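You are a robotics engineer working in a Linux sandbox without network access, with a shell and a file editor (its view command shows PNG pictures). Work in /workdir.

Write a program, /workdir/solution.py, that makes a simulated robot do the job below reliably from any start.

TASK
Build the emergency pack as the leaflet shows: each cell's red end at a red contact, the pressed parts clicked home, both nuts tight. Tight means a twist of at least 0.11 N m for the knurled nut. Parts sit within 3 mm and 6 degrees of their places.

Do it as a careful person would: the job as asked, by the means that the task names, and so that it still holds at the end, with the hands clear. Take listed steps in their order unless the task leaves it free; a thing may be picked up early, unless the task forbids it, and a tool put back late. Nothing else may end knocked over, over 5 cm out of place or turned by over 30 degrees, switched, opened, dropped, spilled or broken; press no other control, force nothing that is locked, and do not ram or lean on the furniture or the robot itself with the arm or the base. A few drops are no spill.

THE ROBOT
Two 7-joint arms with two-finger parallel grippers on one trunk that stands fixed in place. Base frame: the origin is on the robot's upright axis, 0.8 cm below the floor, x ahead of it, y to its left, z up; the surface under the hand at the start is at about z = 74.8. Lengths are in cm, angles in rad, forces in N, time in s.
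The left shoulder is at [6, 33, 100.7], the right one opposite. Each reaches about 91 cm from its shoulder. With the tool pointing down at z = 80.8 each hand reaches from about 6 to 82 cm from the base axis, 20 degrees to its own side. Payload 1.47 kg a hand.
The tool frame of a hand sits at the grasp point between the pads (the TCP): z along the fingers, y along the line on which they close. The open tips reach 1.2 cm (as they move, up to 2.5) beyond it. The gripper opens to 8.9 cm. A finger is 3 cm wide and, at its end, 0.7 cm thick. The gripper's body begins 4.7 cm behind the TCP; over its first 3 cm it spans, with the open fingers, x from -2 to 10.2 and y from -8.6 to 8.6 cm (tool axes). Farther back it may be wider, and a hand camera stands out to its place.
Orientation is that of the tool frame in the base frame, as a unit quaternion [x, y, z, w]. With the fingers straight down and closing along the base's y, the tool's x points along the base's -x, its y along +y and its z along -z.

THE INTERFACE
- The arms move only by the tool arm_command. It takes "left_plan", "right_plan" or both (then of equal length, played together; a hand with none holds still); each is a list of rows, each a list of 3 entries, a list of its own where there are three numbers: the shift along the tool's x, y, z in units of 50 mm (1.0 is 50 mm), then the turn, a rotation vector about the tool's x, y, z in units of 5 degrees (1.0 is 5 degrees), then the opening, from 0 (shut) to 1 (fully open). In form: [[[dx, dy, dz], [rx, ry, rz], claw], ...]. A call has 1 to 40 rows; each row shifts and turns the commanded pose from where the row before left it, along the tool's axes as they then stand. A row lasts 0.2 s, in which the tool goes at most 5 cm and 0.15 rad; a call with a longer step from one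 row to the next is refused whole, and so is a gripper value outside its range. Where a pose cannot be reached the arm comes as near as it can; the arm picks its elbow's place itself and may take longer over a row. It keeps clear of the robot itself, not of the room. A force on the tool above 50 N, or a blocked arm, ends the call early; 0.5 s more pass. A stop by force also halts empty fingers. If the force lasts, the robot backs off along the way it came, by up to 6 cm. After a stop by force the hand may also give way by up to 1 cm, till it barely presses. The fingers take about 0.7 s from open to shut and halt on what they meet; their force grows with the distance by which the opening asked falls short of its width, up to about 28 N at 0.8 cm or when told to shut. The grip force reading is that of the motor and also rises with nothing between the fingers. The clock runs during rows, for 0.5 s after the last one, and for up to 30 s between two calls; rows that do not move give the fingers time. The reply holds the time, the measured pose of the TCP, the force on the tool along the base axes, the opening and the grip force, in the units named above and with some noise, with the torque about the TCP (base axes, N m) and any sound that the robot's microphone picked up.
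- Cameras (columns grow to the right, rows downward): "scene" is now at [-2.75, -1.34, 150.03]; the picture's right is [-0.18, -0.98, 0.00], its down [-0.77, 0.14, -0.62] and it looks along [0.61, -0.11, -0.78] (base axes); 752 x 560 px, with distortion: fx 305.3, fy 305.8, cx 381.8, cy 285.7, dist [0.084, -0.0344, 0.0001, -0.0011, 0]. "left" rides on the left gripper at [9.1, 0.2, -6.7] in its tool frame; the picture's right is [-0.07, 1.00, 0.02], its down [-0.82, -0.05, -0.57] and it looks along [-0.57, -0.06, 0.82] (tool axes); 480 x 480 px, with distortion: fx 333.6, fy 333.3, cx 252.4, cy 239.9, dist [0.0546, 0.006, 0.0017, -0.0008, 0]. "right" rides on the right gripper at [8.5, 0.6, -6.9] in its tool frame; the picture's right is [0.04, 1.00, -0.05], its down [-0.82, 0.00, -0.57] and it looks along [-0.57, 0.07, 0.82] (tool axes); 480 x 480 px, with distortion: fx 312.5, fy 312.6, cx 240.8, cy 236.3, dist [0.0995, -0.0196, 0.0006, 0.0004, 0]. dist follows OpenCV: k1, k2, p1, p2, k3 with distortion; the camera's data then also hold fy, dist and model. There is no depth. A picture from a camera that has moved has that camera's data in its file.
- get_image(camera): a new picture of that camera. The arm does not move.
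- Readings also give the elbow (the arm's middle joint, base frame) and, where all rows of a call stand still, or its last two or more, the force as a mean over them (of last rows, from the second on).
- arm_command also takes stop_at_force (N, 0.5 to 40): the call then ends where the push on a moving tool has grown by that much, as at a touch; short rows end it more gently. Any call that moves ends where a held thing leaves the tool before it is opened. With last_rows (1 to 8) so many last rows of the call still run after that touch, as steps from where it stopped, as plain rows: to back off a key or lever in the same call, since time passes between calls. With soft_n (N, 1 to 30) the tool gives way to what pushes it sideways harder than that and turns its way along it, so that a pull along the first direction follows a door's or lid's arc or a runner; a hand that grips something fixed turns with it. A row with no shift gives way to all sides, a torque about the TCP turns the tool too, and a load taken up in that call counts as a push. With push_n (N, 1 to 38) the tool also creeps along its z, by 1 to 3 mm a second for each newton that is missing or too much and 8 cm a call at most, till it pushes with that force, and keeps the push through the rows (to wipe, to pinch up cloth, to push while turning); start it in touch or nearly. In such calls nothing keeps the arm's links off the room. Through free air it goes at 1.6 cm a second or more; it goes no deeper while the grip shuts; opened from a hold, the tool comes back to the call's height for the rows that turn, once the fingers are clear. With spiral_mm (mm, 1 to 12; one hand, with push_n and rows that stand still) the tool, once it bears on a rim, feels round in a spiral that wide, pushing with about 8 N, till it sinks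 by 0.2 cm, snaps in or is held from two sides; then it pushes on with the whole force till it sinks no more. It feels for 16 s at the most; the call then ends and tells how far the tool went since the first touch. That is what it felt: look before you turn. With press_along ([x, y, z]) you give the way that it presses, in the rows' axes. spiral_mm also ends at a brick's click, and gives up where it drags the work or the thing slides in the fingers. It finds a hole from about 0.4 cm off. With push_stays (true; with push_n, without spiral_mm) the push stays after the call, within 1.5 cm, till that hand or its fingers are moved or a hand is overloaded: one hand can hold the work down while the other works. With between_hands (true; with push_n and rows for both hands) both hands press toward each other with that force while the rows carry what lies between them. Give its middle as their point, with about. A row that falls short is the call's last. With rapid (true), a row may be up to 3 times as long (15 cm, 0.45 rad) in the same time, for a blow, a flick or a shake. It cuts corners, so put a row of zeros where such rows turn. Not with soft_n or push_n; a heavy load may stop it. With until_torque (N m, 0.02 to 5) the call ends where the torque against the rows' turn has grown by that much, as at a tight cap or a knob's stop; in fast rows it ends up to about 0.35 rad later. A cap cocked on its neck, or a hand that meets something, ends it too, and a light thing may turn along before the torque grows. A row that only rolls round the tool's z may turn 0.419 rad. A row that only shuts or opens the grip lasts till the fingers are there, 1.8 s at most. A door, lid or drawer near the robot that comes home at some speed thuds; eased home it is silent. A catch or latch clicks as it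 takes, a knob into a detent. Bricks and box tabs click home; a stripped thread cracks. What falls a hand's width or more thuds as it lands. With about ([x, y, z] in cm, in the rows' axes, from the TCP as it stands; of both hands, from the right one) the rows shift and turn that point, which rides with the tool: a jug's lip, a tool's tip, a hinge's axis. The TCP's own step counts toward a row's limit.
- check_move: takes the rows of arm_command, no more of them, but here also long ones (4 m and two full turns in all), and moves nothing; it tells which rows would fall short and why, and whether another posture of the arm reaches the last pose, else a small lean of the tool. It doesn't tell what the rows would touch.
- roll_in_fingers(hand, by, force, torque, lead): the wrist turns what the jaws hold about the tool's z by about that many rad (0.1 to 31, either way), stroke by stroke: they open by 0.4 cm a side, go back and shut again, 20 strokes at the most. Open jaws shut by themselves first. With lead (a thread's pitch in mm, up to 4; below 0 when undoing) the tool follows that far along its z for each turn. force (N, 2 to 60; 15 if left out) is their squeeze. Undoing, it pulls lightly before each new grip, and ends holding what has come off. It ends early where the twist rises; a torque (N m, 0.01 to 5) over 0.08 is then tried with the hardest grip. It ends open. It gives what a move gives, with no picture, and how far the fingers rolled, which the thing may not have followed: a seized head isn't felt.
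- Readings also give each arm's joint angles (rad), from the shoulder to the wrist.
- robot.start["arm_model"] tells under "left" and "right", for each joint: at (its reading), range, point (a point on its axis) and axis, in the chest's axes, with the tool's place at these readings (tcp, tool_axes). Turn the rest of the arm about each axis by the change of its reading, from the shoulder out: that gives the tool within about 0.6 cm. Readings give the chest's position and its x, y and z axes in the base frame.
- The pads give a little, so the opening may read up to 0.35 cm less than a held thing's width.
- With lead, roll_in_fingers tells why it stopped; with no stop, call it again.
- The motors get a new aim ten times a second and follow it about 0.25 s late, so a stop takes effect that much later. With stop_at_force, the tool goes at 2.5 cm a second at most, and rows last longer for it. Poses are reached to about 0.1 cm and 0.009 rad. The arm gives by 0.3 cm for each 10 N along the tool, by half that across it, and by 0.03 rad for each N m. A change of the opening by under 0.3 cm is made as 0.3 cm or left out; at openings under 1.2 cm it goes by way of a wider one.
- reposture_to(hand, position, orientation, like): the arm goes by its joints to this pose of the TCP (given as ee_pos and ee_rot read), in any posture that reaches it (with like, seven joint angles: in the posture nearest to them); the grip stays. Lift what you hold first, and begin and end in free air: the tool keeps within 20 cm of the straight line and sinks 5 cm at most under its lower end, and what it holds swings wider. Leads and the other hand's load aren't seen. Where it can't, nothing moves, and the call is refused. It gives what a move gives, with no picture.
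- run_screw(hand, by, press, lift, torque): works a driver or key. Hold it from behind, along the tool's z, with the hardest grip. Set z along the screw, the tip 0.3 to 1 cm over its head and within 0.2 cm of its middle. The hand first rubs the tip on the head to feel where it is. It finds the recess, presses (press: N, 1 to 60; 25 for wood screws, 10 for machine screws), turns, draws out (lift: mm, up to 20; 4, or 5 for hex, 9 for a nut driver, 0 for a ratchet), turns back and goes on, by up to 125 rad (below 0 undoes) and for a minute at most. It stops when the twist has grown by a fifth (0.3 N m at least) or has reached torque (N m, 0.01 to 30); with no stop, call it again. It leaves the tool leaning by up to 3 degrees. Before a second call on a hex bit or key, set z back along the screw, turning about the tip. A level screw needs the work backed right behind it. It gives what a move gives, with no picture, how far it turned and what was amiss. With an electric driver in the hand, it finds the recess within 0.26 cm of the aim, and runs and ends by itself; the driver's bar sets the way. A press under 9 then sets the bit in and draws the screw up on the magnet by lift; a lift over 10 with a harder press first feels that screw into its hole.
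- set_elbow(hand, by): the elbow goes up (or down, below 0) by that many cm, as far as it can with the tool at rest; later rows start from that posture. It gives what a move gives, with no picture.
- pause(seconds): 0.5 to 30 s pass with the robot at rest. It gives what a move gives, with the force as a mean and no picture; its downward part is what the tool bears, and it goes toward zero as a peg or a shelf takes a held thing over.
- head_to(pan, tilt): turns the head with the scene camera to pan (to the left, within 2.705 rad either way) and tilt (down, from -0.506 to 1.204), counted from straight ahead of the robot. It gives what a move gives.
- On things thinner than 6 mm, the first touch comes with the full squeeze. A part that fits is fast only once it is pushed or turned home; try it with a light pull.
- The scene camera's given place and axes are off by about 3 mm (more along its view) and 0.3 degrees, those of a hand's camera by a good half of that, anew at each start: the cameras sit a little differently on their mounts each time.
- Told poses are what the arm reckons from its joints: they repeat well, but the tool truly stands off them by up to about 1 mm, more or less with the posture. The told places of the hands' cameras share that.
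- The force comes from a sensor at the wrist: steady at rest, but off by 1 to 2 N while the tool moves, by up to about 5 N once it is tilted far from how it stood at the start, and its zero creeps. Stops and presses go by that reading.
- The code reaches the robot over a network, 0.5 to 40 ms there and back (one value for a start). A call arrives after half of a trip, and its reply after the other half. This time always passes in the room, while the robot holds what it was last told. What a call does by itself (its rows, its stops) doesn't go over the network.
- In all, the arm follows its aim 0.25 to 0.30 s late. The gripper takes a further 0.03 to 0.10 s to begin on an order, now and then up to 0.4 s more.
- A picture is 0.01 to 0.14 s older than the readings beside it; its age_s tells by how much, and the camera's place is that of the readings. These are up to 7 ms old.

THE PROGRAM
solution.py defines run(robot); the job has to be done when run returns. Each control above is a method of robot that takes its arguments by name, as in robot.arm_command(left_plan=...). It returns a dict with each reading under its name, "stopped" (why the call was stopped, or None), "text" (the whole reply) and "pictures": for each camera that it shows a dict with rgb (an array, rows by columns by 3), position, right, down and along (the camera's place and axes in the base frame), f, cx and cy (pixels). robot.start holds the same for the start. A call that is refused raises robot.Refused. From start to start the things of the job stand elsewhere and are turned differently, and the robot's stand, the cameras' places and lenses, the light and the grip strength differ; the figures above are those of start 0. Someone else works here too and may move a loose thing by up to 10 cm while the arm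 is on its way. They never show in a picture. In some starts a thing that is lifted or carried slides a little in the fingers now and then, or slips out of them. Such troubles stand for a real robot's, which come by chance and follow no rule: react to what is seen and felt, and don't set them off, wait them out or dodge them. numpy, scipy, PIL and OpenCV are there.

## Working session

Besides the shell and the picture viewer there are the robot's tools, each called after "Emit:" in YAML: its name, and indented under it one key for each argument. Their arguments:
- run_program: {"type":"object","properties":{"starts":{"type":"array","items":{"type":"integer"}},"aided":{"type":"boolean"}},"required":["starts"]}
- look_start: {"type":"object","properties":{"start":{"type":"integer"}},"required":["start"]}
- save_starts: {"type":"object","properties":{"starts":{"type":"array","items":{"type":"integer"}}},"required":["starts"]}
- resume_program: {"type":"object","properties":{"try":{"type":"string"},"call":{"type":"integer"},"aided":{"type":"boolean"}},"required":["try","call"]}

Start 0 reads:
t: 0.0
left_ee_pos: [46.32, 0.72, 100.92]
left_ee_rot: [0.0, 1.0, 0.001, 0.0]
left_wrist_force: [0.0, 0.0, 0.0]
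left_moment: [0.0, 0.0, 0.0]
left_gripper_width: 8.88
left_finger_force: 0.1
left_joint angles: [0.436, 0.138, 0.258, 1.758, -0.038, 1.251, -2.438]
left_elbow: [13.6, 28.0, 129.02]
right_ee_pos: [36.02, -29.14, 108.84]
right_ee_rot: [0.001, 1.0, -0.001, 0.0]
right_wrist_force: [0.0, 0.0, 0.0]
right_moment: [0.0, 0.0, 0.0]
right_gripper_width: 8.88
right_finger_force: 0.2
right_joint angles: [1.068, -0.787, -0.593, 2.201, -0.41, 1.628, -2.541]
right_elbow: [0.1, -49.88, 124.49]
chest position: [-0.0, -0.0, 100.69]
chest axes: [[1.0, 0.0002, 0.0], [-0.0002, 1.0, 0.0], [0.0, 0.0, 1.0]]
head pan, tilt: [-0.178, 0.897]
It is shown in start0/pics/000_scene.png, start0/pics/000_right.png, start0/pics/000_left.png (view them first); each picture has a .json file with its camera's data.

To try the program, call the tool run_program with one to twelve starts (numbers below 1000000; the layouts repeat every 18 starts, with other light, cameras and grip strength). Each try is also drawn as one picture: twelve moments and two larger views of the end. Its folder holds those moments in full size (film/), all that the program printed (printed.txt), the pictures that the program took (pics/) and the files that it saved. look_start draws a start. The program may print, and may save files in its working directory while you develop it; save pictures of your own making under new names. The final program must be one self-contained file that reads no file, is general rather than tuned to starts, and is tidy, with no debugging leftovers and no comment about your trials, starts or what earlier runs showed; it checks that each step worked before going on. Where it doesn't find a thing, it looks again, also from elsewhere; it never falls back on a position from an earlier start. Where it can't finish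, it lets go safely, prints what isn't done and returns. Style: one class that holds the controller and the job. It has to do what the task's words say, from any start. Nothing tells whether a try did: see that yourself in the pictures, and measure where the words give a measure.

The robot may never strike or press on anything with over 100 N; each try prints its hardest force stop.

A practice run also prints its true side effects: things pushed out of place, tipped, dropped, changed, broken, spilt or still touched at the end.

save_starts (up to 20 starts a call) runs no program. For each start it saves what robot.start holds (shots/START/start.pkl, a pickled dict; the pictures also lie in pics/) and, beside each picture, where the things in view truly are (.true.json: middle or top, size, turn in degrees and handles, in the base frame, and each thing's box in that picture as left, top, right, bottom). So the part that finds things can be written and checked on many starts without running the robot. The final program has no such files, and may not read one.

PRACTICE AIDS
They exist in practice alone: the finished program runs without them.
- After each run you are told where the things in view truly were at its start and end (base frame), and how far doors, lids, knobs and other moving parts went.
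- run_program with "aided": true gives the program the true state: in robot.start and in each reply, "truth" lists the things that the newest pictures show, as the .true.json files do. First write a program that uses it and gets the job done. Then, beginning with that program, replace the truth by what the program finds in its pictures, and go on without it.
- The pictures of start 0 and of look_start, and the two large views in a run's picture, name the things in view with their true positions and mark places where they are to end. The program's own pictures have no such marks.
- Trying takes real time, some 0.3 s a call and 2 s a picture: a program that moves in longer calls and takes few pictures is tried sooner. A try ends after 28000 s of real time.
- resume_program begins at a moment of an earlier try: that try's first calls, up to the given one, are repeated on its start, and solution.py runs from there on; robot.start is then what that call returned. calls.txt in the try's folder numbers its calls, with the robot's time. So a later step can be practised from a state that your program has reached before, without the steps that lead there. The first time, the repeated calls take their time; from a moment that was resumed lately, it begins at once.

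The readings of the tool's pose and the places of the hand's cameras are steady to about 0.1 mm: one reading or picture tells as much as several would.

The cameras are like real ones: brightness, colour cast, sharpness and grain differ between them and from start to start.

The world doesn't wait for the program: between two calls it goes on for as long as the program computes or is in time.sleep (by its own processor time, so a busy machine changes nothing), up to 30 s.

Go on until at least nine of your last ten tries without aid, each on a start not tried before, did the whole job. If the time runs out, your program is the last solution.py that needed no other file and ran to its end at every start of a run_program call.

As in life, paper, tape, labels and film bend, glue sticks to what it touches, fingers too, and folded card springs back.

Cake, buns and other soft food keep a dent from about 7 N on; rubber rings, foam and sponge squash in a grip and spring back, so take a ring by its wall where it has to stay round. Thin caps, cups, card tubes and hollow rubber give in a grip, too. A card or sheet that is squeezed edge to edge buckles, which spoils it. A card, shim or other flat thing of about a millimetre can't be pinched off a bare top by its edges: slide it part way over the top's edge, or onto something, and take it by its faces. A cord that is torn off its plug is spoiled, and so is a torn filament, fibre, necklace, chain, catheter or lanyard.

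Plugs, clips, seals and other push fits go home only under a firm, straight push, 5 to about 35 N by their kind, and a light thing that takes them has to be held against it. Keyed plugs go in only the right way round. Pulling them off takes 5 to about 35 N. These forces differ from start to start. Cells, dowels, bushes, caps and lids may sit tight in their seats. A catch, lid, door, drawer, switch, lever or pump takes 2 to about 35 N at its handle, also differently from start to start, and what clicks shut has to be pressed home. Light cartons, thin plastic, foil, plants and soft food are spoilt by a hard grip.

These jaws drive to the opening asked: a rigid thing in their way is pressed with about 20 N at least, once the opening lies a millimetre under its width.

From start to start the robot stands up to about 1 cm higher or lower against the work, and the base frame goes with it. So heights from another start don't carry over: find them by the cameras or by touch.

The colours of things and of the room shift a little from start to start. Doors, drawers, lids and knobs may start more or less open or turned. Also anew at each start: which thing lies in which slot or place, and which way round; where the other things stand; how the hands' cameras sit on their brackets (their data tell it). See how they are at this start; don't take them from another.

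```bash
cd /workdir; ls -laR . | head -60; cat start0/pics/*.json; nproc; free -g; python3 -V
```

```text
.:
total 16
drwxr-xr-x  4 agent agent 4096 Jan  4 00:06 .
drwxr-xr-x 22 root  root  4096 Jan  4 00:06 ..
drwxr-xr-x  2 agent agent 4096 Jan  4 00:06 pics
drwxr-xr-x  3 agent agent 4096 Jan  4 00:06 start0

./pics:
total 8
drwxr-xr-x 2 agent agent 4096 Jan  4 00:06 .
drwxr-xr-x 4 agent agent 4096 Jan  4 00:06 ..

./start0:
total 12
drwxr-xr-x 3 agent agent 4096 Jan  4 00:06 .
drwxr-xr-x 4 agent agent 4096 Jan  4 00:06 ..
drwxr-xr-x 2 agent agent 4096 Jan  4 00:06 pics

./start0/pics:
total 996
drwxr-xr-x 2 agent agent   4096 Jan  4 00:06 .
drwxr-xr-x 3 agent agent   4096 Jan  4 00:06 ..
-rw-r--r-- 1 agent agent    273 Jan  1  1970 000_left.json
-rw-r--r-- 1 agent agent 294915 Jan  1  1970 000_left.png
-rw-r--r-- 1 agent agent    269 Jan  1  1970 000_right.json
-rw-r--r-- 1 agent agent 261422 Jan  1  1970 000_right.png
-rw-r--r-- 1 agent agent    273 Jan  1  1970 000_scene.json
-rw-r--r-- 1 agent agent 437260 Jan  1  1970 000_scene.png
{"position": [37.27, 1.02, 107.6], "right": [0.0743, 0.9971, -0.0161], "down": [0.8197, -0.0519, 0.5705], "along": [0.5681, -0.0556, -0.8211], "f": 333.6, "cx": 252.4, "cy": 239.9, "fy": 333.3, "dist": [0.0546, 0.006, 0.0017, -0.0008, 0], "model": "radial", "age_s": 0.032}{"position": [27.53, -28.6, 115.78], "right": [-0.0401, 0.998, 0.049], "down": [0.8221, 0.005, 0.5694], "along": [0.568, 0.063, -0.8206], "f": 312.5, "cx": 240.8, "cy": 236.3, "fy": 312.6, "dist": [0.0995, -0.0196, 0.0006, 0.0004, 0], "model": "radial", "age_s": 0.027}{"position": [-2.75, -1.34, 150.03], "right": [-0.176, -0.9844, 0.0], "down": [-0.769, 0.1375, -0.6242], "along": [0.6145, -0.1099, -0.7812], "f": 305.3, "cx": 381.8, "cy": 285.7, "fy": 305.8, "dist": [0.084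, -0.0344, 0.0001, -0.0011, 0], "model": "radial", "age_s": 0.044}2
               total        used        free      shared  buff/cache   available
Mem:               3           0           3           0           0           3
Swap:              0           0           0
Python 3.13.15
```

View /workdir/start0/pics/000_scene.png

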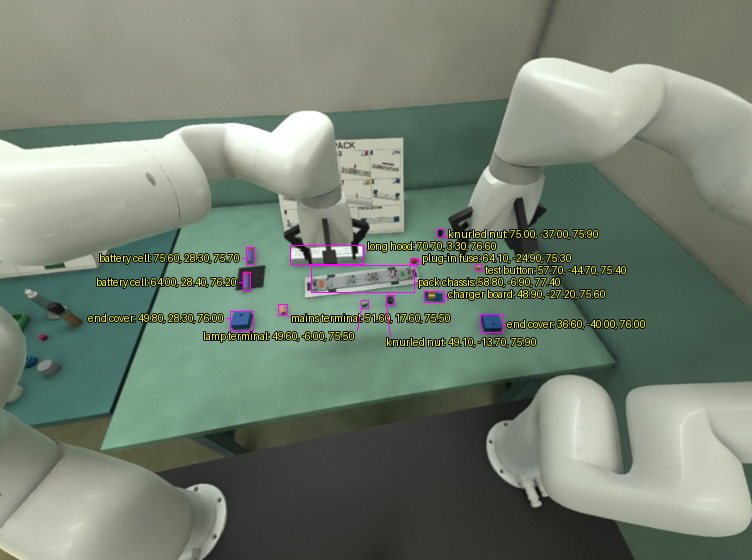

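View /workdir/start0/pics/000_right.png

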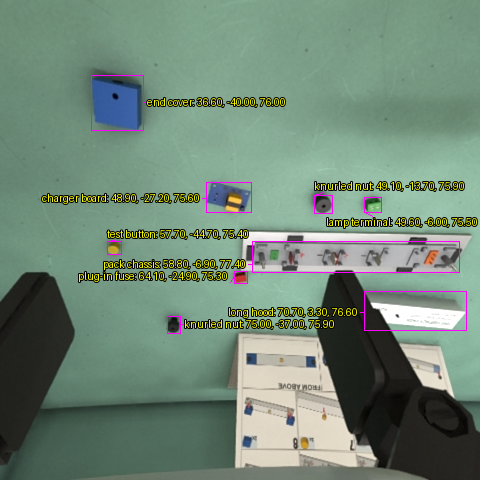

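View /workdir/start0/pics/000_left.png

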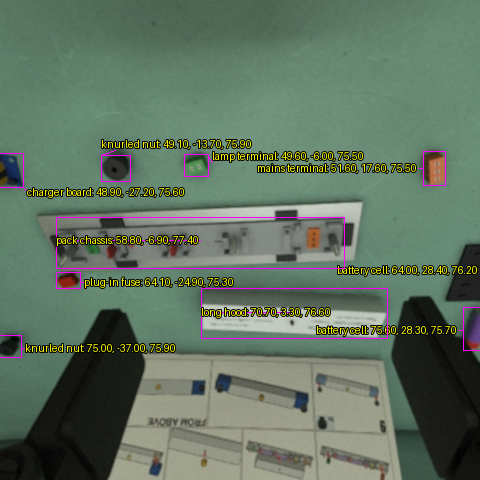

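Emit:
save_starts:
  starts: [0,1,2,3,4,5,6,7,8,9,10,11,12,13,14,15,16,17]

```text
shots/0: start.pkl, pics/000_scene.true.json, pics/000_right.true.json, pics/000_left.true.json
shots/1: start.pkl, pics/000_scene.true.json, pics/000_right.true.json, pics/000_left.true.json
shots/2: start.pkl, pics/000_scene.true.json, pics/000_right.true.json, pics/000_left.true.json
shots/3: start.pkl, pics/000_scene.true.json, pics/000_right.true.json, pics/000_left.true.json
shots/4: start.pkl, pics/000_scene.true.json, pics/000_right.true.json, pics/000_left.true.json
shots/5: start.pkl, pics/000_scene.true.json, pics/000_right.true.json, pics/000_left.true.json
shots/6: start.pkl, pics/000_scene.true.json, pics/000_right.true.json, pics/000_left.true.json
shots/7: start.pkl, pics/000_scene.true.json, pics/000_right.true.json, pics/000_left.true.json
shots/8: start.pkl, pics/000_scene.true.json, pics/000_right.true.json, pics/000_left.true.json
shots/9: start.pkl, pics/000_scene.true.json, pics/000_right.true.json, pics/000_left.true.json
shots/10: start.pkl, pics/000_scene.true.json, pics/000_right.true.json, pics/000_left.true.json
shots/11: start.pkl, pics/000_scene.true.json, pics/000_right.true.json, pics/000_left.true.json
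shots/12: start.pkl, pics/000_scene.true.json, pics/000_right.true.json, pics/000_left.true.json
shots/13: start.pkl, pics/000_scene.true.json, pics/000_right.true.json, pics/000_left.true.json
shots/14: start.pkl, pics/000_scene.true.json, pics/000_right.true.json, pics/000_left.true.json
shots/15: start.pkl, pics/000_scene.true.json, pics/000_right.true.json, pics/000_left.true.json
shots/16: start.pkl, pics/000_scene.true.json, pics/000_right.true.json, pics/000_left.true.json
shots/17: start.pkl, pics/000_scene.true.json, pics/000_right.true.json, pics/000_left.true.json
```

Emit:
look_start:
  start: 1

```text
t: 0.0
left_ee_pos: [42.16, 19.09, 103.14]
left_ee_rot: [0.0, 1.0, 0.0, 0.0]
left_wrist_force: [0.0, 0.0, 0.0]
left_moment: [0.0, 0.0, 0.0]
left_gripper_width: 8.87
left_finger_force: 0.0
left_joint angles: [1.34, -0.476, -0.801, 2.155, -0.344, 1.346, -2.463]
left_elbow: [7.38, 43.79, 128.41]
right_ee_pos: [42.96, -17.23, 101.87]
right_ee_rot: [0.001, 1.0, 0.0, 0.0]
right_wrist_force: [0.0, 0.0, 0.0]
right_moment: [0.0, 0.0, 0.0]
right_gripper_width: 8.87
right_finger_force: 0.1
right_joint angles: [1.155, -0.333, -0.66, 2.154, -0.213, 1.262, -2.552]
right_elbow: [6.7, -39.5, 129.7]
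chest position: [-0.01, -0.01, 100.7]
chest axes: [[1.0, -0.0003, 0.0], [0.0003, 1.0, 0.0], [0.0, 0.0, 1.0]]
head pan, tilt: [-0.026, 0.948]
pictures: runs/002_start1/pics/000_scene.png, runs/002_start1/pics/000_right.png, runs/002_start1/pics/000_left.png
```

```bash
cd /workdir; cat shots/0/pics/000_scene.true.json; echo; python3 -c "
import pickle
d=pickle.load(open('shots/0/start.pkl','rb'))
for k,v in d.items():
    if k=='pictures':
        for c,p in v.items(): print(c,{kk:(vv if kk!='rgb' else vv.shape) for kk,vv in p.items()})
    else: print(k,repr(v))
"; pip list 2>/dev/null; ls shots/0/pics
```

```text
{"time_s": 0.0, "things": [{"name": "end cover", "centre": [36.6, -40.0, 76.0], "size": [4.4, 4.6, 2.4], "yaw": 171.0, "tilt": 0, "foot_top_z": [74.8, 77.2], "box": [480, 314, 503, 332]}, {"name": "end cover", "centre": [49.8, 28.3, 76.0], "size": [4.4, 4.6, 2.4], "yaw": -6.0, "tilt": 0, "foot_top_z": [74.8, 77.2], "box": [230, 311, 253, 330]}, {"name": "charger board", "centre": [48.9, -27.2, 75.6], "size": [5.8, 3.4, 1.7], "yaw": -105.0, "tilt": 0, "foot_top_z": [74.8, 76.4], "box": [424, 291, 444, 302]}, {"name": "plug-in fuse", "centre": [64.1, -24.9, 75.3], "size": [1.0, 2.0, 1.5], "yaw": 14.0, "tilt": 90, "foot_top_z": [74.8, 75.8], "box": [410, 258, 418, 264]}, {"name": "battery cell", "centre": [64.0, 28.4, 76.2], "size": [6.5, 1.8, 1.8], "yaw": 6.0, "tilt": 144, "foot_top_z": [74.9, 77.4], "box": [243, 272, 250, 291]}, {"name": "battery cell", "centre": [75.6, 28.3, 75.7], "size": [6.5, 1.8, 1.8], "yaw": 1.0, "tilt": 0, "foot_top_z": [74.8, 76.6], "box": [246, 247, 254, 264]}, {"name": "mains terminal", "centre": [51.6, 17.6, 75.5], "size": [1.3, 2.7, 1.5], "yaw": -76.0, "tilt": 0, "foot_top_z": [74.8, 76.3], "box": [278, 304, 287, 315]}, {"name": "lamp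 terminal", "centre": [49.6, -6.0, 75.5], "size": [1.3, 1.9, 1.5], "yaw": -167.0, "tilt": 0, "foot_top_z": [74.8, 76.3], "box": [361, 300, 368, 308]}, {"name": "long hood", "centre": [70.7, 3.3, 76.6], "size": [23.2, 4.6, 3.7], "yaw": 83.0, "tilt": 0, "foot_top_z": [74.8, 78.5], "box": [290, 245, 363, 264]}, {"name": "test button", "centre": [57.7, -44.7, 75.4], "size": [1.6, 1.6, 1.2], "yaw": -125.0, "tilt": 0, "foot_top_z": [74.8, 76.0], "box": [475, 264, 481, 270]}, {"name": "knurled nut", "centre": [75.0, -37.0, 75.9], "size": [2.3, 2.2, 2.2], "yaw": -26.0, "tilt": 0, "foot_top_z": [74.8, 77.0], "box": [437, 229, 444, 237]}, {"name": "knurled nut", "centre": [49.1, -13.7, 75.9], "size": [2.3, 2.2, 2.2], "yaw": 131.0, "tilt": 0, "foot_top_z": [74.8, 77.0], "box": [386, 295, 394, 304]}, {"name": "pack chassis", "centre": [58.8, -6.9, 77.4], "size": [32.2, 4.6, 4.0], "yaw": -91.0, "tilt": 0, "foot_top_z": [75.4, 79.4], "box": [311, 265, 414, 292]}]}
stopped None
text 't: 0.0\nleft_ee_pos: [46.32, 0.72, 100.92]\nleft_ee_rot: [0.0, 1.0, 0.001, 0.0]\nleft_wrist_force: [0.0, 0.0, 0.0]\nleft_moment: [0.0, 0.0, 0.0]\nleft_gripper_width: 8.88\nleft_finger_force: 0.1\nleft_joint angles: [0.436, 0.138, 0.258, 1.758, -0.038, 1.251, -2.438]\nleft_elbow: [13.6, 28.0, 129.02]\nright_ee_pos: [36.02, -29.14, 108.84]\nright_ee_rot: [0.001, 1.0, -0.001, 0.0]\nright_wrist_force: [0.0, 0.0, 0.0]\nright_moment: [0.0, 0.0, 0.0]\nright_gripper_width: 8.88\nright_finger_force: 0.2\nright_joint angles: [1.068, -0.787, -0.593, 2.201, -0.41, 1.628, -2.541]\nright_elbow: [0.1, -49.88, 124.49]\nchest position: [-0.0, -0.0, 100.69]\nchest axes: [[1.0, 0.0002, 0.0], [-0.0002, 1.0, 0.0], [0.0, 0.0, 1.0]]\nhead pan, tilt: [-0.178, 0.897]'
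t 0.0
left_ee_pos [46.32, 0.72, 100.92]
left_ee_rot [0.0, 1.0, 0.001, 0.0]
left_wrist_force [0.0, 0.0, 0.0]
left_moment [0.0, 0.0, 0.0]
left_gripper_width 8.88
left_finger_force 0.1
left_joint angles [0.436, 0.138, 0.258, 1.758, -0.038, 1.251, -2.438]
left_elbow [13.6, 28.0, 129.02]
right_ee_pos [36.02, -29.14, 108.84]
right_ee_rot [0.001, 1.0, -0.001, 0.0]
right_wrist_force [0.0, 0.0, 0.0]
right_moment [0.0, 0.0, 0.0]
right_gripper_width 8.88
right_finger_force 0.2
right_joint angles [1.068, -0.787, -0.593, 2.201, -0.41, 1.628, -2.541]
right_elbow [0.1, -49.88, 124.49]
chest position [-0.0, -0.0, 100.69]
chest axes [[1.0, 0.0002, 0.0], [-0.0002, 1.0, 0.0], [0.0, 0.0, 1.0]]
head pan, tilt [-0.178, 0.897]
scene {'position': array([ -2.75,  -1.34, 150.03]), 'right': array([-0.176 , -0.9844,  0.    ]), 'down': array([-0.769 ,  0.1375, -0.6242]), 'along': array([ 0.6145, -0.1099, -0.7812]), 'f': 305.3, 'cx': 381.8, 'cy': 285.7, 'fy': 305.8, 'dist': array([ 0.084 , -0.0344,  0.0001, -0.0011,  0.    ]), 'model': 'radial', 'age_s': 0.044, 'rgb': (560, 752, 3)}
right {'position': array([ 27.53, -28.6 , 115.78]), 'right': array([-0.0401,  0.998 ,  0.049 ]), 'down': array([0.8221, 0.005 , 0.5694]), 'along': array([ 0.568 ,  0.063 , -0.8206]), 'f': 312.5, 'cx': 240.8, 'cy': 236.3, 'fy': 312.6, 'dist': array([ 0.0995, -0.0196,  0.0006,  0.0004,  0.    ]), 'model': 'radial', 'age_s': 0.027, 'rgb': (480, 480, 3)}
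left {'position': array([ 37.27,   1.02, 107.6 ]), 'right': array([ 0.0743,  0.9971, -0.0161]), 'down': array([ 0.8197, -0.0519,  0.5705]), 'along': array([ 0.5681, -0.0556, -0.8211]), 'f': 333.6, 'cx': 252.4, 'cy': 239.9, 'fy': 333.3, 'dist': array([ 0.0546,  0.006 ,  0.0017, -0.0008,  0.    ]), 'model': 'radial', 'age_s': 0.032, 'rgb': (480, 480, 3)}
arm_model {'left': {'at': [0.43546, 0.13753, 0.25744, 1.75772, -0.03822, 1.2514, -2.43875], 'range': [[-3.05433, 3.05433], [-2.02458, 2.05949], [-3.05433, 3.05433], [-0.05236, 3.15905], [-3.05433, 3.05433], [-1.65806, 3.10669], [-3.05433, 3.05433]], 'point': [[6.0, 33.0, 0.0], [6.0, 33.0, 0.0], [9.64, 31.31, 29.02], [13.64, 27.97, 28.33], [40.5, 5.62, 24.91], [40.5, 5.62, 24.91], [46.31, 0.72, 15.21]], 'axis': [[0.0, 0.0, -1.0], [0.4219, 0.9067, 0.0], [-0.1243, 0.0578, -0.9906], [0.6367, 0.7704, -0.0349], [-0.7247, 0.6132, 0.3143], [0.6463, 0.7631, 0.0013], [-0.0006, -0.0012, 1.0]], 'slides': [False, False, False, False, False, False, False], 'tcp': [46.32, 0.73, 0.23], 'tool_axes': [[-1.0, -0.0002, -0.0006], [-0.0002, 1.0, 0.0012], [0.0006, 0.0012, -1.0]]}, 'right': {'at': [1.06884, -0.78662, -0.59428, 2.20173, -0.40963, 1.62787, -2.54137], 'range': [[-3.05433, 3.05433], [-2.02458, 2.05949], [-3.05433, 3.05433], [-0.05236, 3.15905], [-3.05433, 3.05433], [-1.65806, 3.10669], [-3.05433, 3.05433]], 'point': [[6.0, -33.0, 0.0], [6.0, -33.0, 0.0], [-3.98, -51.19, 20.69], [0.07, -49.91, 23.77], [29.72, -33.4, 32.83], [29.72, -33.4, 32.83], [36.0, -29.13, 23.13]], 'axis': [[0.0, 0.0, 1.0], [-0.8766, 0.4812, 0.0], [-0.3407, -0.6207, 0.7062], [-0.5361, 0.7453, 0.3964], [0.8246, 0.5628, 0.0571], [-0.5636, 0.826, -0.0013], [0.0008, -0.0011, -1.0]], 'slides': [False, False, False, False, False, False, False], 'tcp': [36.01, -29.14, 8.15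], 'tool_axes': [[-1.0, 0.0014, -0.0008], [0.0014, 1.0, -0.0011], [0.0008, -0.0011, -1.0]]}}
000_left.json
000_left.png
000_left.true.json
000_right.json
000_right.png
000_right.true.json
000_scene.json
000_scene.png
000_scene.true.json
```

View /workdir/runs/002_start1/pics/000_scene.png

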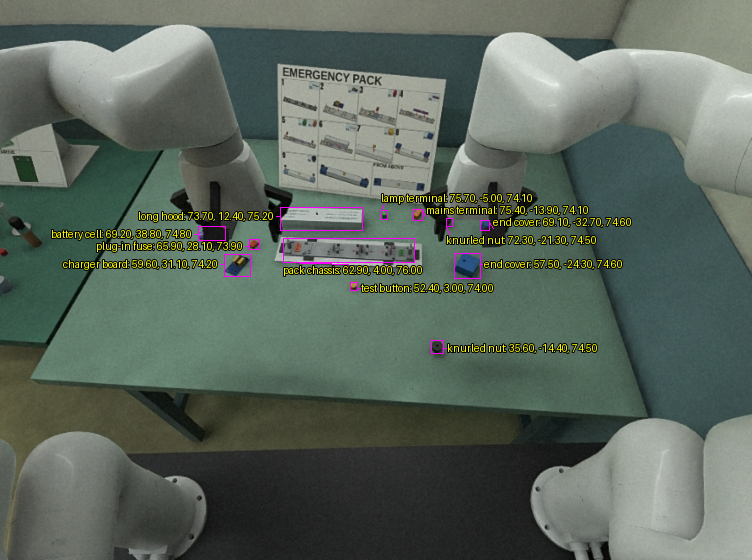

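```bash
cd /workdir; mkdir -p v; python3 -c "
import pickle,cv2,numpy as np
ims=[]
for s in range(18):
    d=pickle.load(open(f'shots/{s}/start.pkl','rb'))
    im=d['pictures']['scene']['rgb'][40:460,40:720,::-1].copy()
    cv2.putText(im,str(s),(5,30),0,1,(0,0,255),2)
    ims.append(im)
    print(s,d['left_ee_pos'],d['right_ee_pos'],d['head pan, tilt'],d['pictures']['scene']['position'],d['pictures']['scene']['f'],d['pictures']['left']['f'],d['pictures']['right']['f'])
for k in range(3):
    a=ims[6*k:6*k+6]
    cv2.imwrite(f'v/m{k}.jpg',np.vstack([np.hstack(a[i*2:i*2+2]) for i in range(3)]),[1,92])
"
```

```text
0 [46.32, 0.72, 100.92] [36.02, -29.14, 108.84] [-0.178, 0.897] [ -2.75  -1.34 150.03] 305.3 333.6 312.5
1 [42.16, 19.09, 103.14] [42.96, -17.23, 101.87] [-0.026, 0.948] [ -2.92  -0.2  149.65] 402.6 320.1 378.7
2 [38.84, 25.2, 108.09] [44.07, -14.06, 99.41] [0.042, 0.827] [ -2.28   0.34 150.56] 305.3 388.6 378.2
3 [44.01, 14.27, 99.42] [43.04, -17.01, 100.06] [0.248, 0.794] [ -2.35   1.98 150.83] 293.0 361.3 368.0
4 [40.03, 23.23, 107.13] [44.93, -11.0, 100.2] [-0.07, 0.897] [ -2.64  -0.53 150.03] 275.9 329.5 363.4
5 [43.68, 15.33, 104.66] [55.16, -30.39, 102.02] [-0.044, 0.885] [ -2.57  -0.33 150.13] 350.6 374.8 381.6
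6 [45.16, 28.54, 107.57] [45.5, -8.4, 104.99] [0.094, 0.857] [ -2.45   0.73 150.33] 323.0 370.9 319.9
7 [43.18, 16.65, 101.37] [41.99, -19.45, 101.28] [0.105, 0.773] [ -2.06   0.85 151.01] 319.4 360.9 326.6
8 [46.28, 26.67, 101.91] [44.76, -11.79, 103.91] [0.01, 0.899] [-2.6300e+00  8.0000e-02  1.5002e+02] 378.7 362.2 322.3
9 [44.27, 13.29, 105.32] [43.45, -15.78, 106.22] [0.113, 0.908] [ -2.74   0.86 149.94] 355.9 302.6 359.1
10 [44.46, 23.18, 103.19] [42.71, -17.84, 106.74] [0.091, 0.681] [ -1.67   0.77 151.78] 326.0 312.1 322.2
11 [46.07, 65.55, 108.89] [52.66, -32.31, 102.95] [-0.101, 0.962] [ -3.04  -0.72 149.55] 291.7 330.5 326.9
12 [44.81, 11.54, 105.47] [47.82, -31.82, 104.52] [0.037, 0.911] [ -2.72   0.28 149.92] 323.6 360.6 378.7
13 [44.58, 12.37, 98.97] [42.41, -18.51, 100.61] [-0.033, 0.913] [ -2.72  -0.25 149.91] 369.9 313.7 373.9
14 [42.95, 35.91, 108.04] [45.49, -8.31, 103.86] [0.232, 0.88] [ -2.74   1.76 150.16] 339.2 353.5 301.3
15 [42.91, 24.13, 107.68] [38.48, -7.43, 106.5] [0.045, 0.925] [ -2.8    0.34 149.81] 279.2 355.7 349.1
16 [43.76, 15.08, 103.07] [40.2, -22.83, 104.5] [0.182, 0.941] [ -3.     1.33 149.7 ] 328.2 330.6 337.9
17 [37.64, 10.88, 107.98] [42.27, -30.85, 101.62] [0.15, 0.918] [ -2.83   1.12 149.88] 278.5 374.7 330.1
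```

View /workdir/v/m0.jpg

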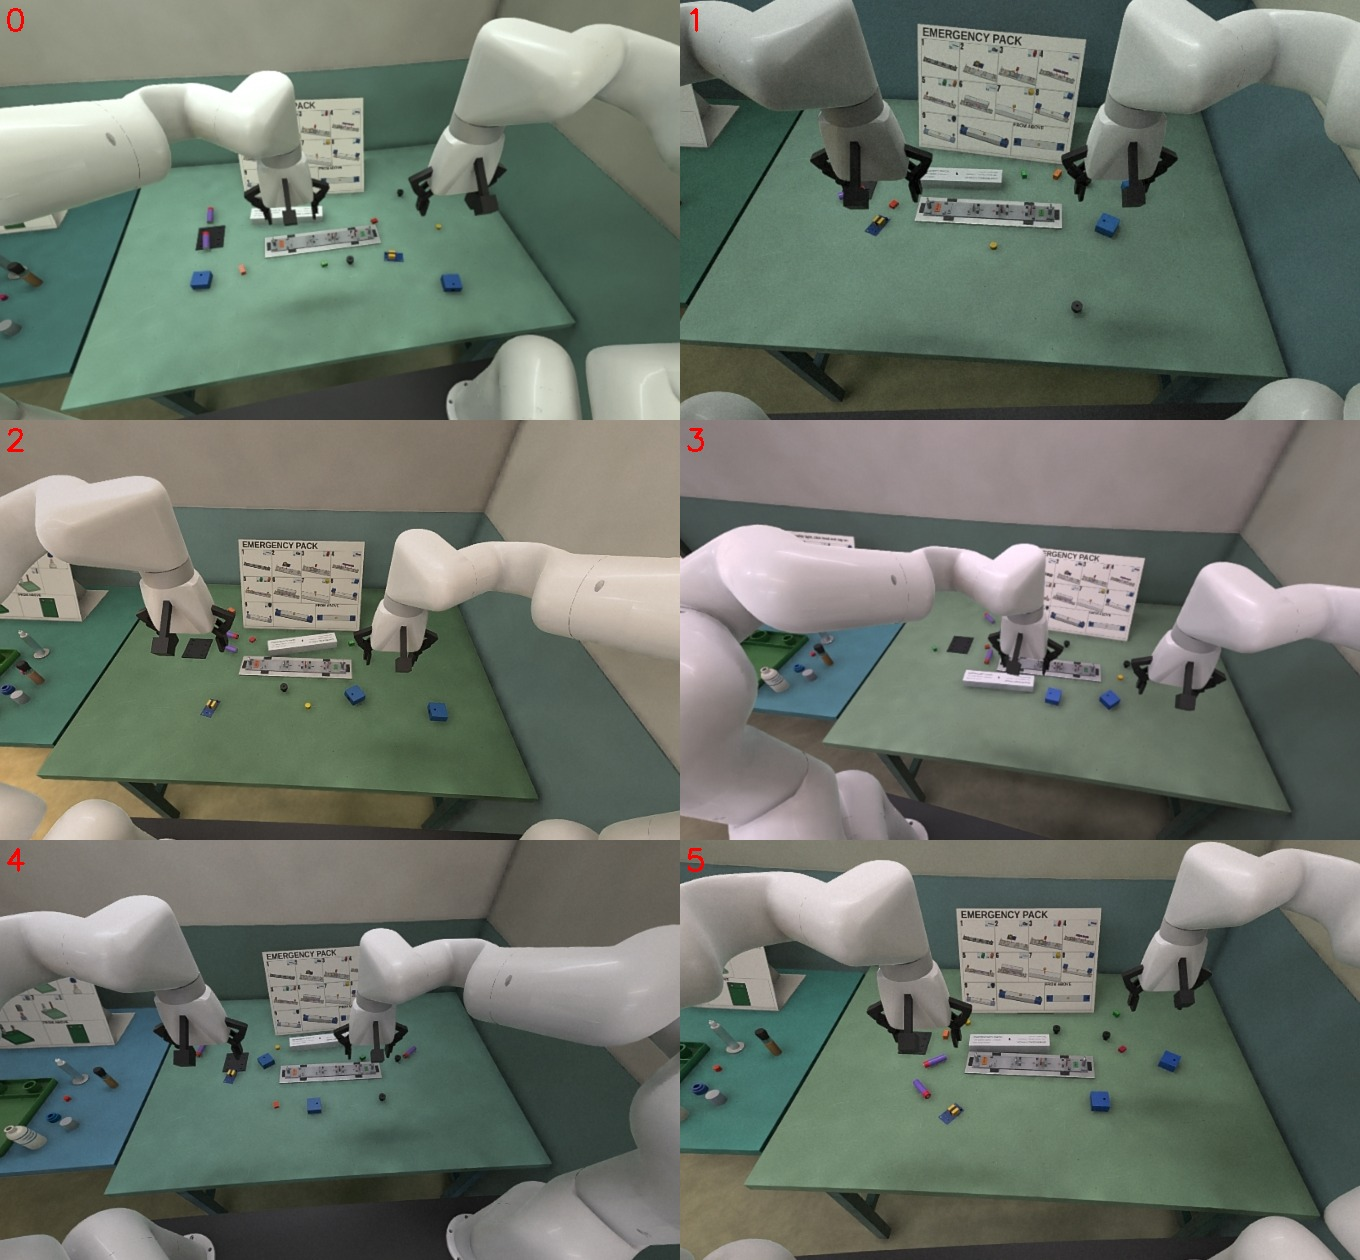

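```bash
cd /workdir; cat > cam.py <<'E'
import numpy as np, cv2, pickle
class Cam:
    def __init__(s,p):
        s.rgb=p.get('rgb'); s.pos=np.array(p['position'],float)
        R=np.array([p['right'],p['down'],p['along']],float).T
        u,_,vt=np.linalg.svd(R); s.R=u@vt
        s.K=np.array([[p['f'],0,p['cx']],[0,p.get('fy',p['f']),p['cy']],[0,0,1.]]); s.d=np.array(p.get('dist',[0]*5),float)
    def proj(s,P):
        P=np.asarray(P,float); q=(P.reshape(-1,3)-s.pos)@s.R
        uv,_=cv2.projectPoints(q,np.zeros(3),np.zeros(3),s.K,s.d)
        return uv.reshape(P.shape[:-1]+(2,))
    def ray(s,uv):
        uv=np.asarray(uv,float); n=cv2.undistortPoints(uv.reshape(-1,1,2),s.K,s.d).reshape(-1,2)
        return (np.c_[n,np.ones(len(n))]@s.R.T).reshape(uv.shape[:-1]+(3,))
    def at(s,uv,z):
        r=s.ray(uv); return s.pos+r*((z-s.pos[2])/r[...,2])[...,None]
def start(s): return pickle.load(open(f'/workdir/shots/{s}/start.pkl','rb'))
def tri(cams,uvs):
    A=np.zeros((3,3));b=np.zeros(3)
    for c,uv in zip(cams,uvs):
        r=c.ray(uv); r/=np.linalg.norm(r); M=np.eye(3)-np.outer(r,r); A+=M; b+=M@c.pos
    return np.linalg.solve(A,b)
E
python3 -c "
from cam import *
d=start(1); c=Cam(d['pictures']['scene'])
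print(c.at([[432,205],[283,190],[32,380],[648,418],[165,138],[555,150]],73.4))
for z in (90,95,100,105): print(z,c.at([[278,65],[446,79]],z))
cv2.imwrite('v/a.png',np.hstack([d['pictures'][k]['rgb'][::-1,::-1,::-1] for k in ('left','right')]))
"
```

```text
[[ 79.59740469 -18.26352498  73.4       ]
 [ 86.75995048  23.0112025   73.4       ]
 [ 31.33215203  66.98083442  73.4       ]
 [ 20.60865554 -52.2501687   73.4       ]
 [111.7527101   62.32133739  73.4       ]
 [102.40746374 -58.27730315  73.4       ]]
90 [[122.48617203  24.99401382  90.        ]
 [113.151758   -23.92463863  90.        ]]
95 [[111.97433866  22.88219372  95.        ]
 [103.42235666 -21.93598493  95.        ]]
100 [[101.4625053   20.77037362 100.        ]
 [ 93.69295532 -19.94733123 100.        ]]
105 [[ 90.95067194  18.65855351 105.        ]
 [ 83.96355398 -17.95867753 105.        ]]
```

View /workdir/v/a.png

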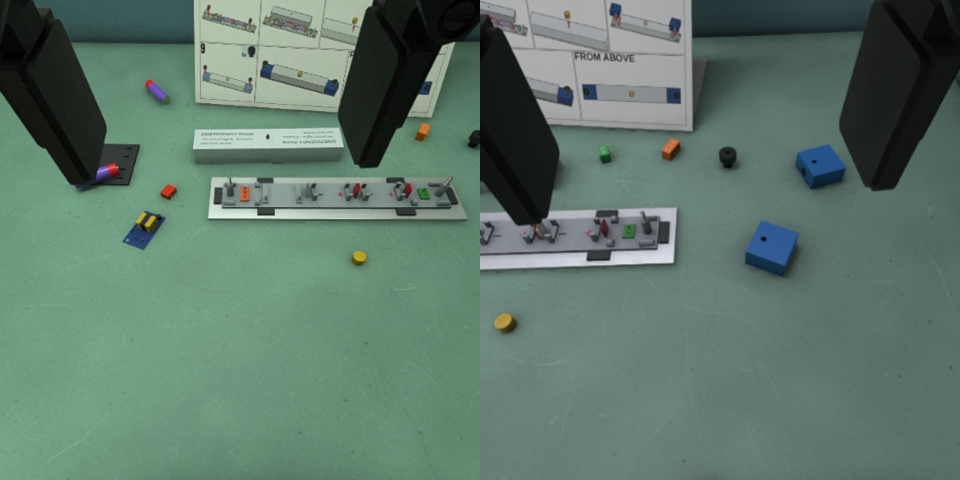

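```bash
cd /workdir; mkdir -p dev; cat > dev/base0.py <<'E'
import numpy as np, cv2, pickle, time
from scipy.spatial.transform import Rotation as Rot
DOWN=np.diag([-1.,1,-1])
def rz(a): return Rot.from_rotvec([0,0,a]).as_matrix()
def ry(a): return Rot.from_rotvec([0,a,0]).as_matrix()
def rx(a): return Rot.from_rotvec([a,0,0]).as_matrix()
def down(yaw=0,lean=0): return rz(yaw)@ry(-lean)@DOWN
rad=np.radians
class B:
    def __init__(s,robot):
        s.r=robot; s.last=robot.start; s.claw={h:min(1,robot.start[h+'_gripper_width']/8.88) for h in('left','right')}; s.n=0; s.shots=[]
    def pose(s,h): return np.array(s.last[h+'_ee_pos'],float),Rot.from_quat(s.last[h+'_ee_rot']).as_matrix()
    def rows(s,h,p,R,claw=None,step=4.5,turn=0.14,frm=None):
        p0,R0=frm or s.pose(h)
        if claw is None: claw=s.claw[h]
        rv=Rot.from_matrix(R0.T@R).as_rotvec(); d=np.asarray(p,float)-p0
        n=int(max(1,np.ceil(np.linalg.norm(d)/step),np.ceil(np.linalg.norm(rv)/turn)))
        out=[];Rc=R0
        for i in range(n):
            out.append([(Rc.T@d/n/5).tolist(),(rv/n/rad(5)).tolist(),float(claw)]); Rc=Rc@Rot.from_rotvec(rv/n).as_matrix()
        return out
    def cmd(s,h,rows,**k):
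        s.last=s.r.arm_command(**{h+'_plan':rows},**k); s.claw[h]=rows[-1][2]; return s.last
    def move(s,h,p,R=None,claw=None,step=4.5,**k):
        if R is None: R=s.pose(h)[1]
        rows=s.rows(h,p,R,claw,step)
        for i in range(0,len(rows),40):
            r=s.cmd(h,rows[i:i+40],**k)
            if r['stopped']: print('STOP',r['stopped']); break
        q,Q=s.pose(h)
        print('move',h,np.round(p,2),'err',np.round(q-p,2),np.round(np.degrees(Rot.from_matrix(Q@R.T).as_rotvec()),2),'t',r['t'])
        return r
    def grip(s,h,w,n=1):
        return s.cmd(h,[[[0,0,0],[0,0,0],float(np.clip(w/8.9,0,1))]]*n)
    def pic(s,c,name=None):
        r=s.r.get_image(camera=c); s.last={**s.last,**r}; p=r['pictures'][c]
        s.shots.append(dict(name=name,cam=c,pic=p,read={k:v for k,v in r.items() if k!='pictures'}))
        return p
    def save(s): pickle.dump(s.shots,open('shots.pkl','wb'))
    def camtool(s,h):
        st=s.r.start; p=st['pictures'][h]; R=Rot.from_quat(st[h+'_ee_rot']).as_matrix()
        return R.T@(np.array(p['position'])-st[h+'_ee_pos']),R.T@np.array(p['along'])
    def look(s,h,P,dist,R,name=None):
        c,a=s.camtool(h); s.move(h,np.array(P)-R@(a*dist+c),R); return s.pic(h,name)
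E
cat > dev/e1.py <<'E'
def run(robot):
    import os,sys
    print(os.getcwd(),sys.version,[a for a in dir(robot) if not a.startswith('_')])
    b=B(robot)
    A=np.array([86.8,23.0,73.4]);Bc=np.array([79.6,-18.3,73.4]); up=np.array([15.3,-2,25.7])
    yaw=rad(-10)
    b.move('left',[45,40,105])
    r=b.last; print(r['text']); print(r.keys(), r['pictures'].keys())
    R=down(yaw,rad(25))
    for v in (0.85,0.55,0.3):
        for u in (0.85,0.62,0.38,0.15):
            b.look('right',A+(Bc-A)*u+up*v,19,R,f'leaf_{u}_{v}')
    print(b.last['text'])
    C=np.array([62.9,4.0,75]); ax=rz(rad(-95))[:,0]
    b.move('right',[62,4,92],down(rad(-5)))
    for u in (-12,-4,4,12):
        b.look('right',C+ax*u,19,down(rad(-5)),f'ch_{u}')
    for u in (12,4,-4,-12):
        b.look('right',C+ax*u,19,down(rad(-5),rad(-33)),f'cht_{u}')
    b.pic('scene')
    b.save()
E
cat dev/base0.py dev/e1.py > solution.py
```

```text
(no output)
```

Emit:
run_program:
  starts: [1]
  aided: true

```text
start 1: the program ran to its end; ended at 29 s after 43 calls; force stops 0; side effects: none; picture: runs/003_start1/film.png
truly, at the start (base frame, cm): end cover middle [57.5, -24.3, 74.6], turned 59.0 degrees; end cover middle [69.1, -32.7, 74.6], turned 102.0 degrees; charger board middle [59.6, 31.1, 74.2], turned 153.0 degrees; plug-in fuse middle [65.9, 28.1, 73.9], turned -124.0 degrees; battery cell middle [69.2, 38.8, 74.8], turned -67.0 degrees; battery cell middle [90.7, 31.2, 74.3], turned 33.0 degrees; mains terminal middle [75.4, -13.9, 74.1], turned -123.0 degrees; lamp terminal middle [75.7, -5.0, 74.1], turned 99.0 degrees; long hood middle [73.7, 12.4, 75.2], turned -94.0 degrees; test button middle [52.4, 3.0, 74.0], turned 132.0 degrees; knurled nut middle [35.6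, -14.4, 74.5], turned -132.0 degrees; knurled nut middle [72.3, -21.3, 74.5], turned -176.0 degrees; pack chassis middle [62.9, 4.0, 76.0], turned -95.0 degrees
truly, at the end (base frame, cm): end cover middle [57.5, -24.3, 74.6], turned 59.0 degrees; end cover middle [69.1, -32.7, 74.6], turned 102.0 degrees; charger board middle [59.6, 31.1, 74.2], turned 153.0 degrees; plug-in fuse middle [65.9, 28.1, 73.9], turned -124.0 degrees; battery cell middle [69.2, 38.8, 74.8], turned -67.0 degrees; battery cell middle [90.7, 31.2, 74.3], turned 33.0 degrees; mains terminal middle [75.4, -13.9, 74.1], turned -123.0 degrees; lamp terminal middle [75.7, -5.0, 74.1], turned 99.0 degrees; long hood middle [73.7, 12.4, 75.2], turned -94.0 degrees; test button middle [52.4, 3.0, 74.0], turned 132.0 degrees; knurled nut middle [35.6, -14.4, 74.5], turned -132.0 degrees; knurled nut middle [72.3, -21.3, 74.5], turned -176.0 degrees; pack chassis middle [62.9, 4.0, 76.0], turned -95.0 degrees; leaflet middle [92.9, 1.6, 86.7], turned -101.0 degrees
0.66, 2.154, -0.213, 1.262, -2.552]
right_elbow: [6.7, -39.5, 129.7]
left joints allow a turn about the tool's z of: [0.698, -6.283]
chest position: [0.0, -0.01, 100.7]
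chest axes: [[1.0, 0.0, -0.0001], [0.0, 1.0, 0.0001], [0.0001, -0.0001, 1.0]]
head pan, tilt: [-0.026, 0.948]
dict_keys(['stopped', 'text', 't', 'left_ee_pos', 'left_ee_rot', 'left_wrist_force', 'left_moment', 'left_gripper_width', 'left_finger_force', 'left_joint angles', 'left_elbow', 'right_ee_pos', 'right_ee_rot', 'right_wrist_force', 'right_moment', 'right_gripper_width', 'right_finger_force', 'right_joint angles', 'right_elbow', "left joints allow a turn about the tool's z of", 'chest position', 'chest axes', 'head pan, tilt', 'truth', 'pictures']) dict_keys([])
move right [ 88.12 -12.18 102.16] err [-8.96 -0.96 -0.24] [0.49 4.98 1.78] t 5.0
move right [ 89.78  -2.68 102.16] err [-10.57 -10.4   -0.12] [0.59 4.75 1.81] t 5.8
move right [ 91.5    7.23 102.16] err [-12.31 -20.19  -0.13] [0.59 4.75 1.81] t 6.6
move right [ 93.16  16.73 102.16] err [-13.94 -29.48  -0.21] [0.66 4.63 1.94] t 7.5
move right [ 83.53 -11.58  94.45] err [-1.32 -0.45  1.96] [0.16 1.13 0.73] t 9.3
move right [85.19 -2.08 94.45] err [-3.01 -9.78  1.88] [0.16 1.13 0.73] t 10.1
move right [86.91  7.83 94.45] err [ -4.7  -19.52   1.77] [0.14 0.9  0.73] t 11.7
move right [88.57 17.33 94.45] err [ -6.45 -28.67   1.78] [0.24 0.78 0.76] t 12.6
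move right [ 79.71 -11.08  88.03] err [ 0.05 -0.07 -0.11] [-0.27 -0.01  0.07] t 13.9
move right [81.36 -1.58 88.03] err [-0.44 -2.34  0.  ] [ 0.14 -0.07 -0.2 ] t 15.3
move right [83.09  8.33 88.03] err [-2.270e+00 -1.215e+01  1.000e-02] [ 0.03 -0.06 -0.22] t 16.1
move right [84.75 17.83 88.03] err [-3.930e+00 -2.155e+01  1.000e-02] [ 0.1  -0.18 -0.08] t 16.9
taken
move right [62  4 92] err [-0.12  0.06  0.11] [ 0.24  0.22 -0.04] t 18.8
move right [61.71 16.79 83.7 ] err [ 0.06 -4.9   3.  ] [ 0.    0.   -0.04] t 20.3
move right [61.01  8.82 83.7 ] err [-0.02  0.   -0.04] [-0.11  0.12 -0.04] t 21.5
move right [60.32  0.85 83.7 ] err [-0.03 -0.04  0.01] [ 0.11 -0.12 -0.04] t 22.6
move right [59.62 -7.12 83.7 ] err [0.03 0.06 0.01] [ 0.    0.   -0.04] t 24.4
move right [64.71 -7.57 83.55] err [-1.48  0.04  0.03] [-0.83 -9.51 -0.04] t 26.8
move right [65.41  0.4  83.55] err [-2.22 -7.84  0.06] [-0.94 -9.51 -0.  ] t 27.6
move right [66.1   8.37 83.55] err [ -2.96 -15.67   0.05] [-0.94 -9.51 -0.  ] t 28.4
move right [66.8  16.34 83.55] err [ -3.64 -23.52   0.05] [-0.83 -9.51 -0.04] t 29.1
```

```bash
cd /workdir/runs/003_start1; ls . pics film; head -c 1800 printed.txt; cat calls.txt | cut -c1-260 | head -50
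```

```text
.:
calls.txt
film
film.png
pics
printed.txt
shots.pkl
solution.py

film:
00_0s.png
01_5s.png
02_5s.png
03_10s.png
04_15s.png
05_15s.png
06_20s.png
07_20s.png
08_27s.png
09_29s.png
10_29s.png
11_29s.png

pics:
000_left.json
000_left.png
000_right.json
000_right.png
000_scene.json
000_scene.png
004_right.json
004_right.png
006_right.json
006_right.png
008_right.json
008_right.png
010_right.json
010_right.png
012_right.json
012_right.png
015_right.json
015_right.png
017_right.json
017_right.png
019_right.json
019_right.png
021_right.json
021_right.png
024_right.json
024_right.png
026_right.json
026_right.png
028_right.json
028_right.png
031_right.json
031_right.png
034_right.json
034_right.png
036_right.json
036_right.png
038_right.json
038_right.png
041_right.json
041_right.png
043_right.json
043_right.png
045_right.json
045_right.png
047_right.json
047_right.png
048_scene.json
048_scene.png
/workdir/runs/003_start1 3.13.15 (main, Aug  5 2026, 12:25:43) [GCC 15.3.0] ['Refused', 'start']
move left [ 45  40 105] err [ 0.08 -0.06 -0.01] [0.11 0.11 0.  ] t 2.4
t: 2.4
left_ee_pos: [45.08, 39.94, 104.99]
left_ee_rot: [0.0, 1.0, 0.001, -0.001]
left_wrist_force: [0.3, 0.0, -0.1]
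left_moment: [-0.01, 0.04, 0.0]
left_gripper_width: 8.87
left_finger_force: 0.2
left_joint angles: [1.15, -0.656, -0.995, 2.056, -0.539, 1.496, -2.831]
left_elbow: [3.59, 49.01, 125.71]
right_ee_pos: [42.96, -17.23, 101.86]
right_ee_rot: [0.001, 1.0, 0.0, 0.0]
right_wrist_force: [0.0, 0.2, 0.0]
right_moment: [-0.02, 0.0, 0.0]
right_gripper_width: 8.87
right_finger_force: 0.1
right_joint angles: [1.155, -0.333, -0.66, 2.154, -0.213, 1.262, -2.552]
right_elbow: [6.7, -39.5, 129.7]
left joints allow a turn about the tool's z of: [0.698, -6.283]
chest position: [0.0, -0.01, 100.7]
chest axes: [[1.0, 0.0, -0.0001], [0.0, 1.0, 0.0001], [0.0001, -0.0001, 1.0]]
head pan, tilt: [-0.026, 0.948]
dict_keys(['stopped', 'text', 't', 'left_ee_pos', 'left_ee_rot', 'left_wrist_force', 'left_moment', 'left_gripper_width', 'left_finger_force', 'left_joint angles', 'left_elbow', 'right_ee_pos', 'right_ee_rot', 'right_wrist_force', 'right_moment', 'right_gripper_width', 'right_finger_force', 'right_joint angles', 'right_elbow', "left joints allow a turn about the tool's z of", 'chest position', 'chest axes', 'head pan, tilt', 'truth', 'pictures']) dict_keys([])
move right [ 88.12 -12.18 102.16] err [-8.96 -0.96 -0.24] [0.49 4.98 1.78] t 5.0
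move right [ 89.78  -2.68 102.16] err [-10.57 -10.4   -0.12] [0.59 4.75 1.81] t 5.8
move right [ 91.5    7.23 102.16] err [-12.31 -20.19  -0.13] [0.59 4.75 1.81] t 6.6
move right [ 93.16  16.73 102.16] err [-13.94 -29.48  -0.21] [0.66 4.63 1.94] t 7.5
move right [ 83.53 -11.1 2.4 s arm_command
2 5.0 s arm_command
3 5.1 s get_image
4 5.8 s arm_command
5 5.9 s get_image
6 6.6 s arm_command
7 6.7 s get_image
8 7.5 s arm_command
9 7.5 s get_image
10 9.3 s arm_command
11 9.3 s get_image
12 10.1 s arm_command
13 10.1 s get_image
14 11.7 s arm_command
15 11.7 s get_image
16 12.6 s arm_command
17 12.6 s get_image
18 13.9 s arm_command
19 13.9 s get_image
20 15.3 s arm_command
21 15.3 s get_image
22 16.1 s arm_command
23 16.1 s get_image
24 16.9 s arm_command
25 16.9 s get_image
26 18.8 s arm_command
27 20.3 s arm_command
28 20.3 s get_image
29 21.5 s arm_command
30 21.5 s get_image
31 22.6 s arm_command
32 22.6 s get_image
33 24.4 s arm_command
34 24.4 s get_image
35 26.8 s arm_command
36 26.8 s get_image
37 27.6 s arm_command
38 27.6 s get_image
39 28.4 s arm_command
40 28.4 s get_image
41 29.1 s arm_command
42 29.2 s get_image
43 29.2 s get_image
```

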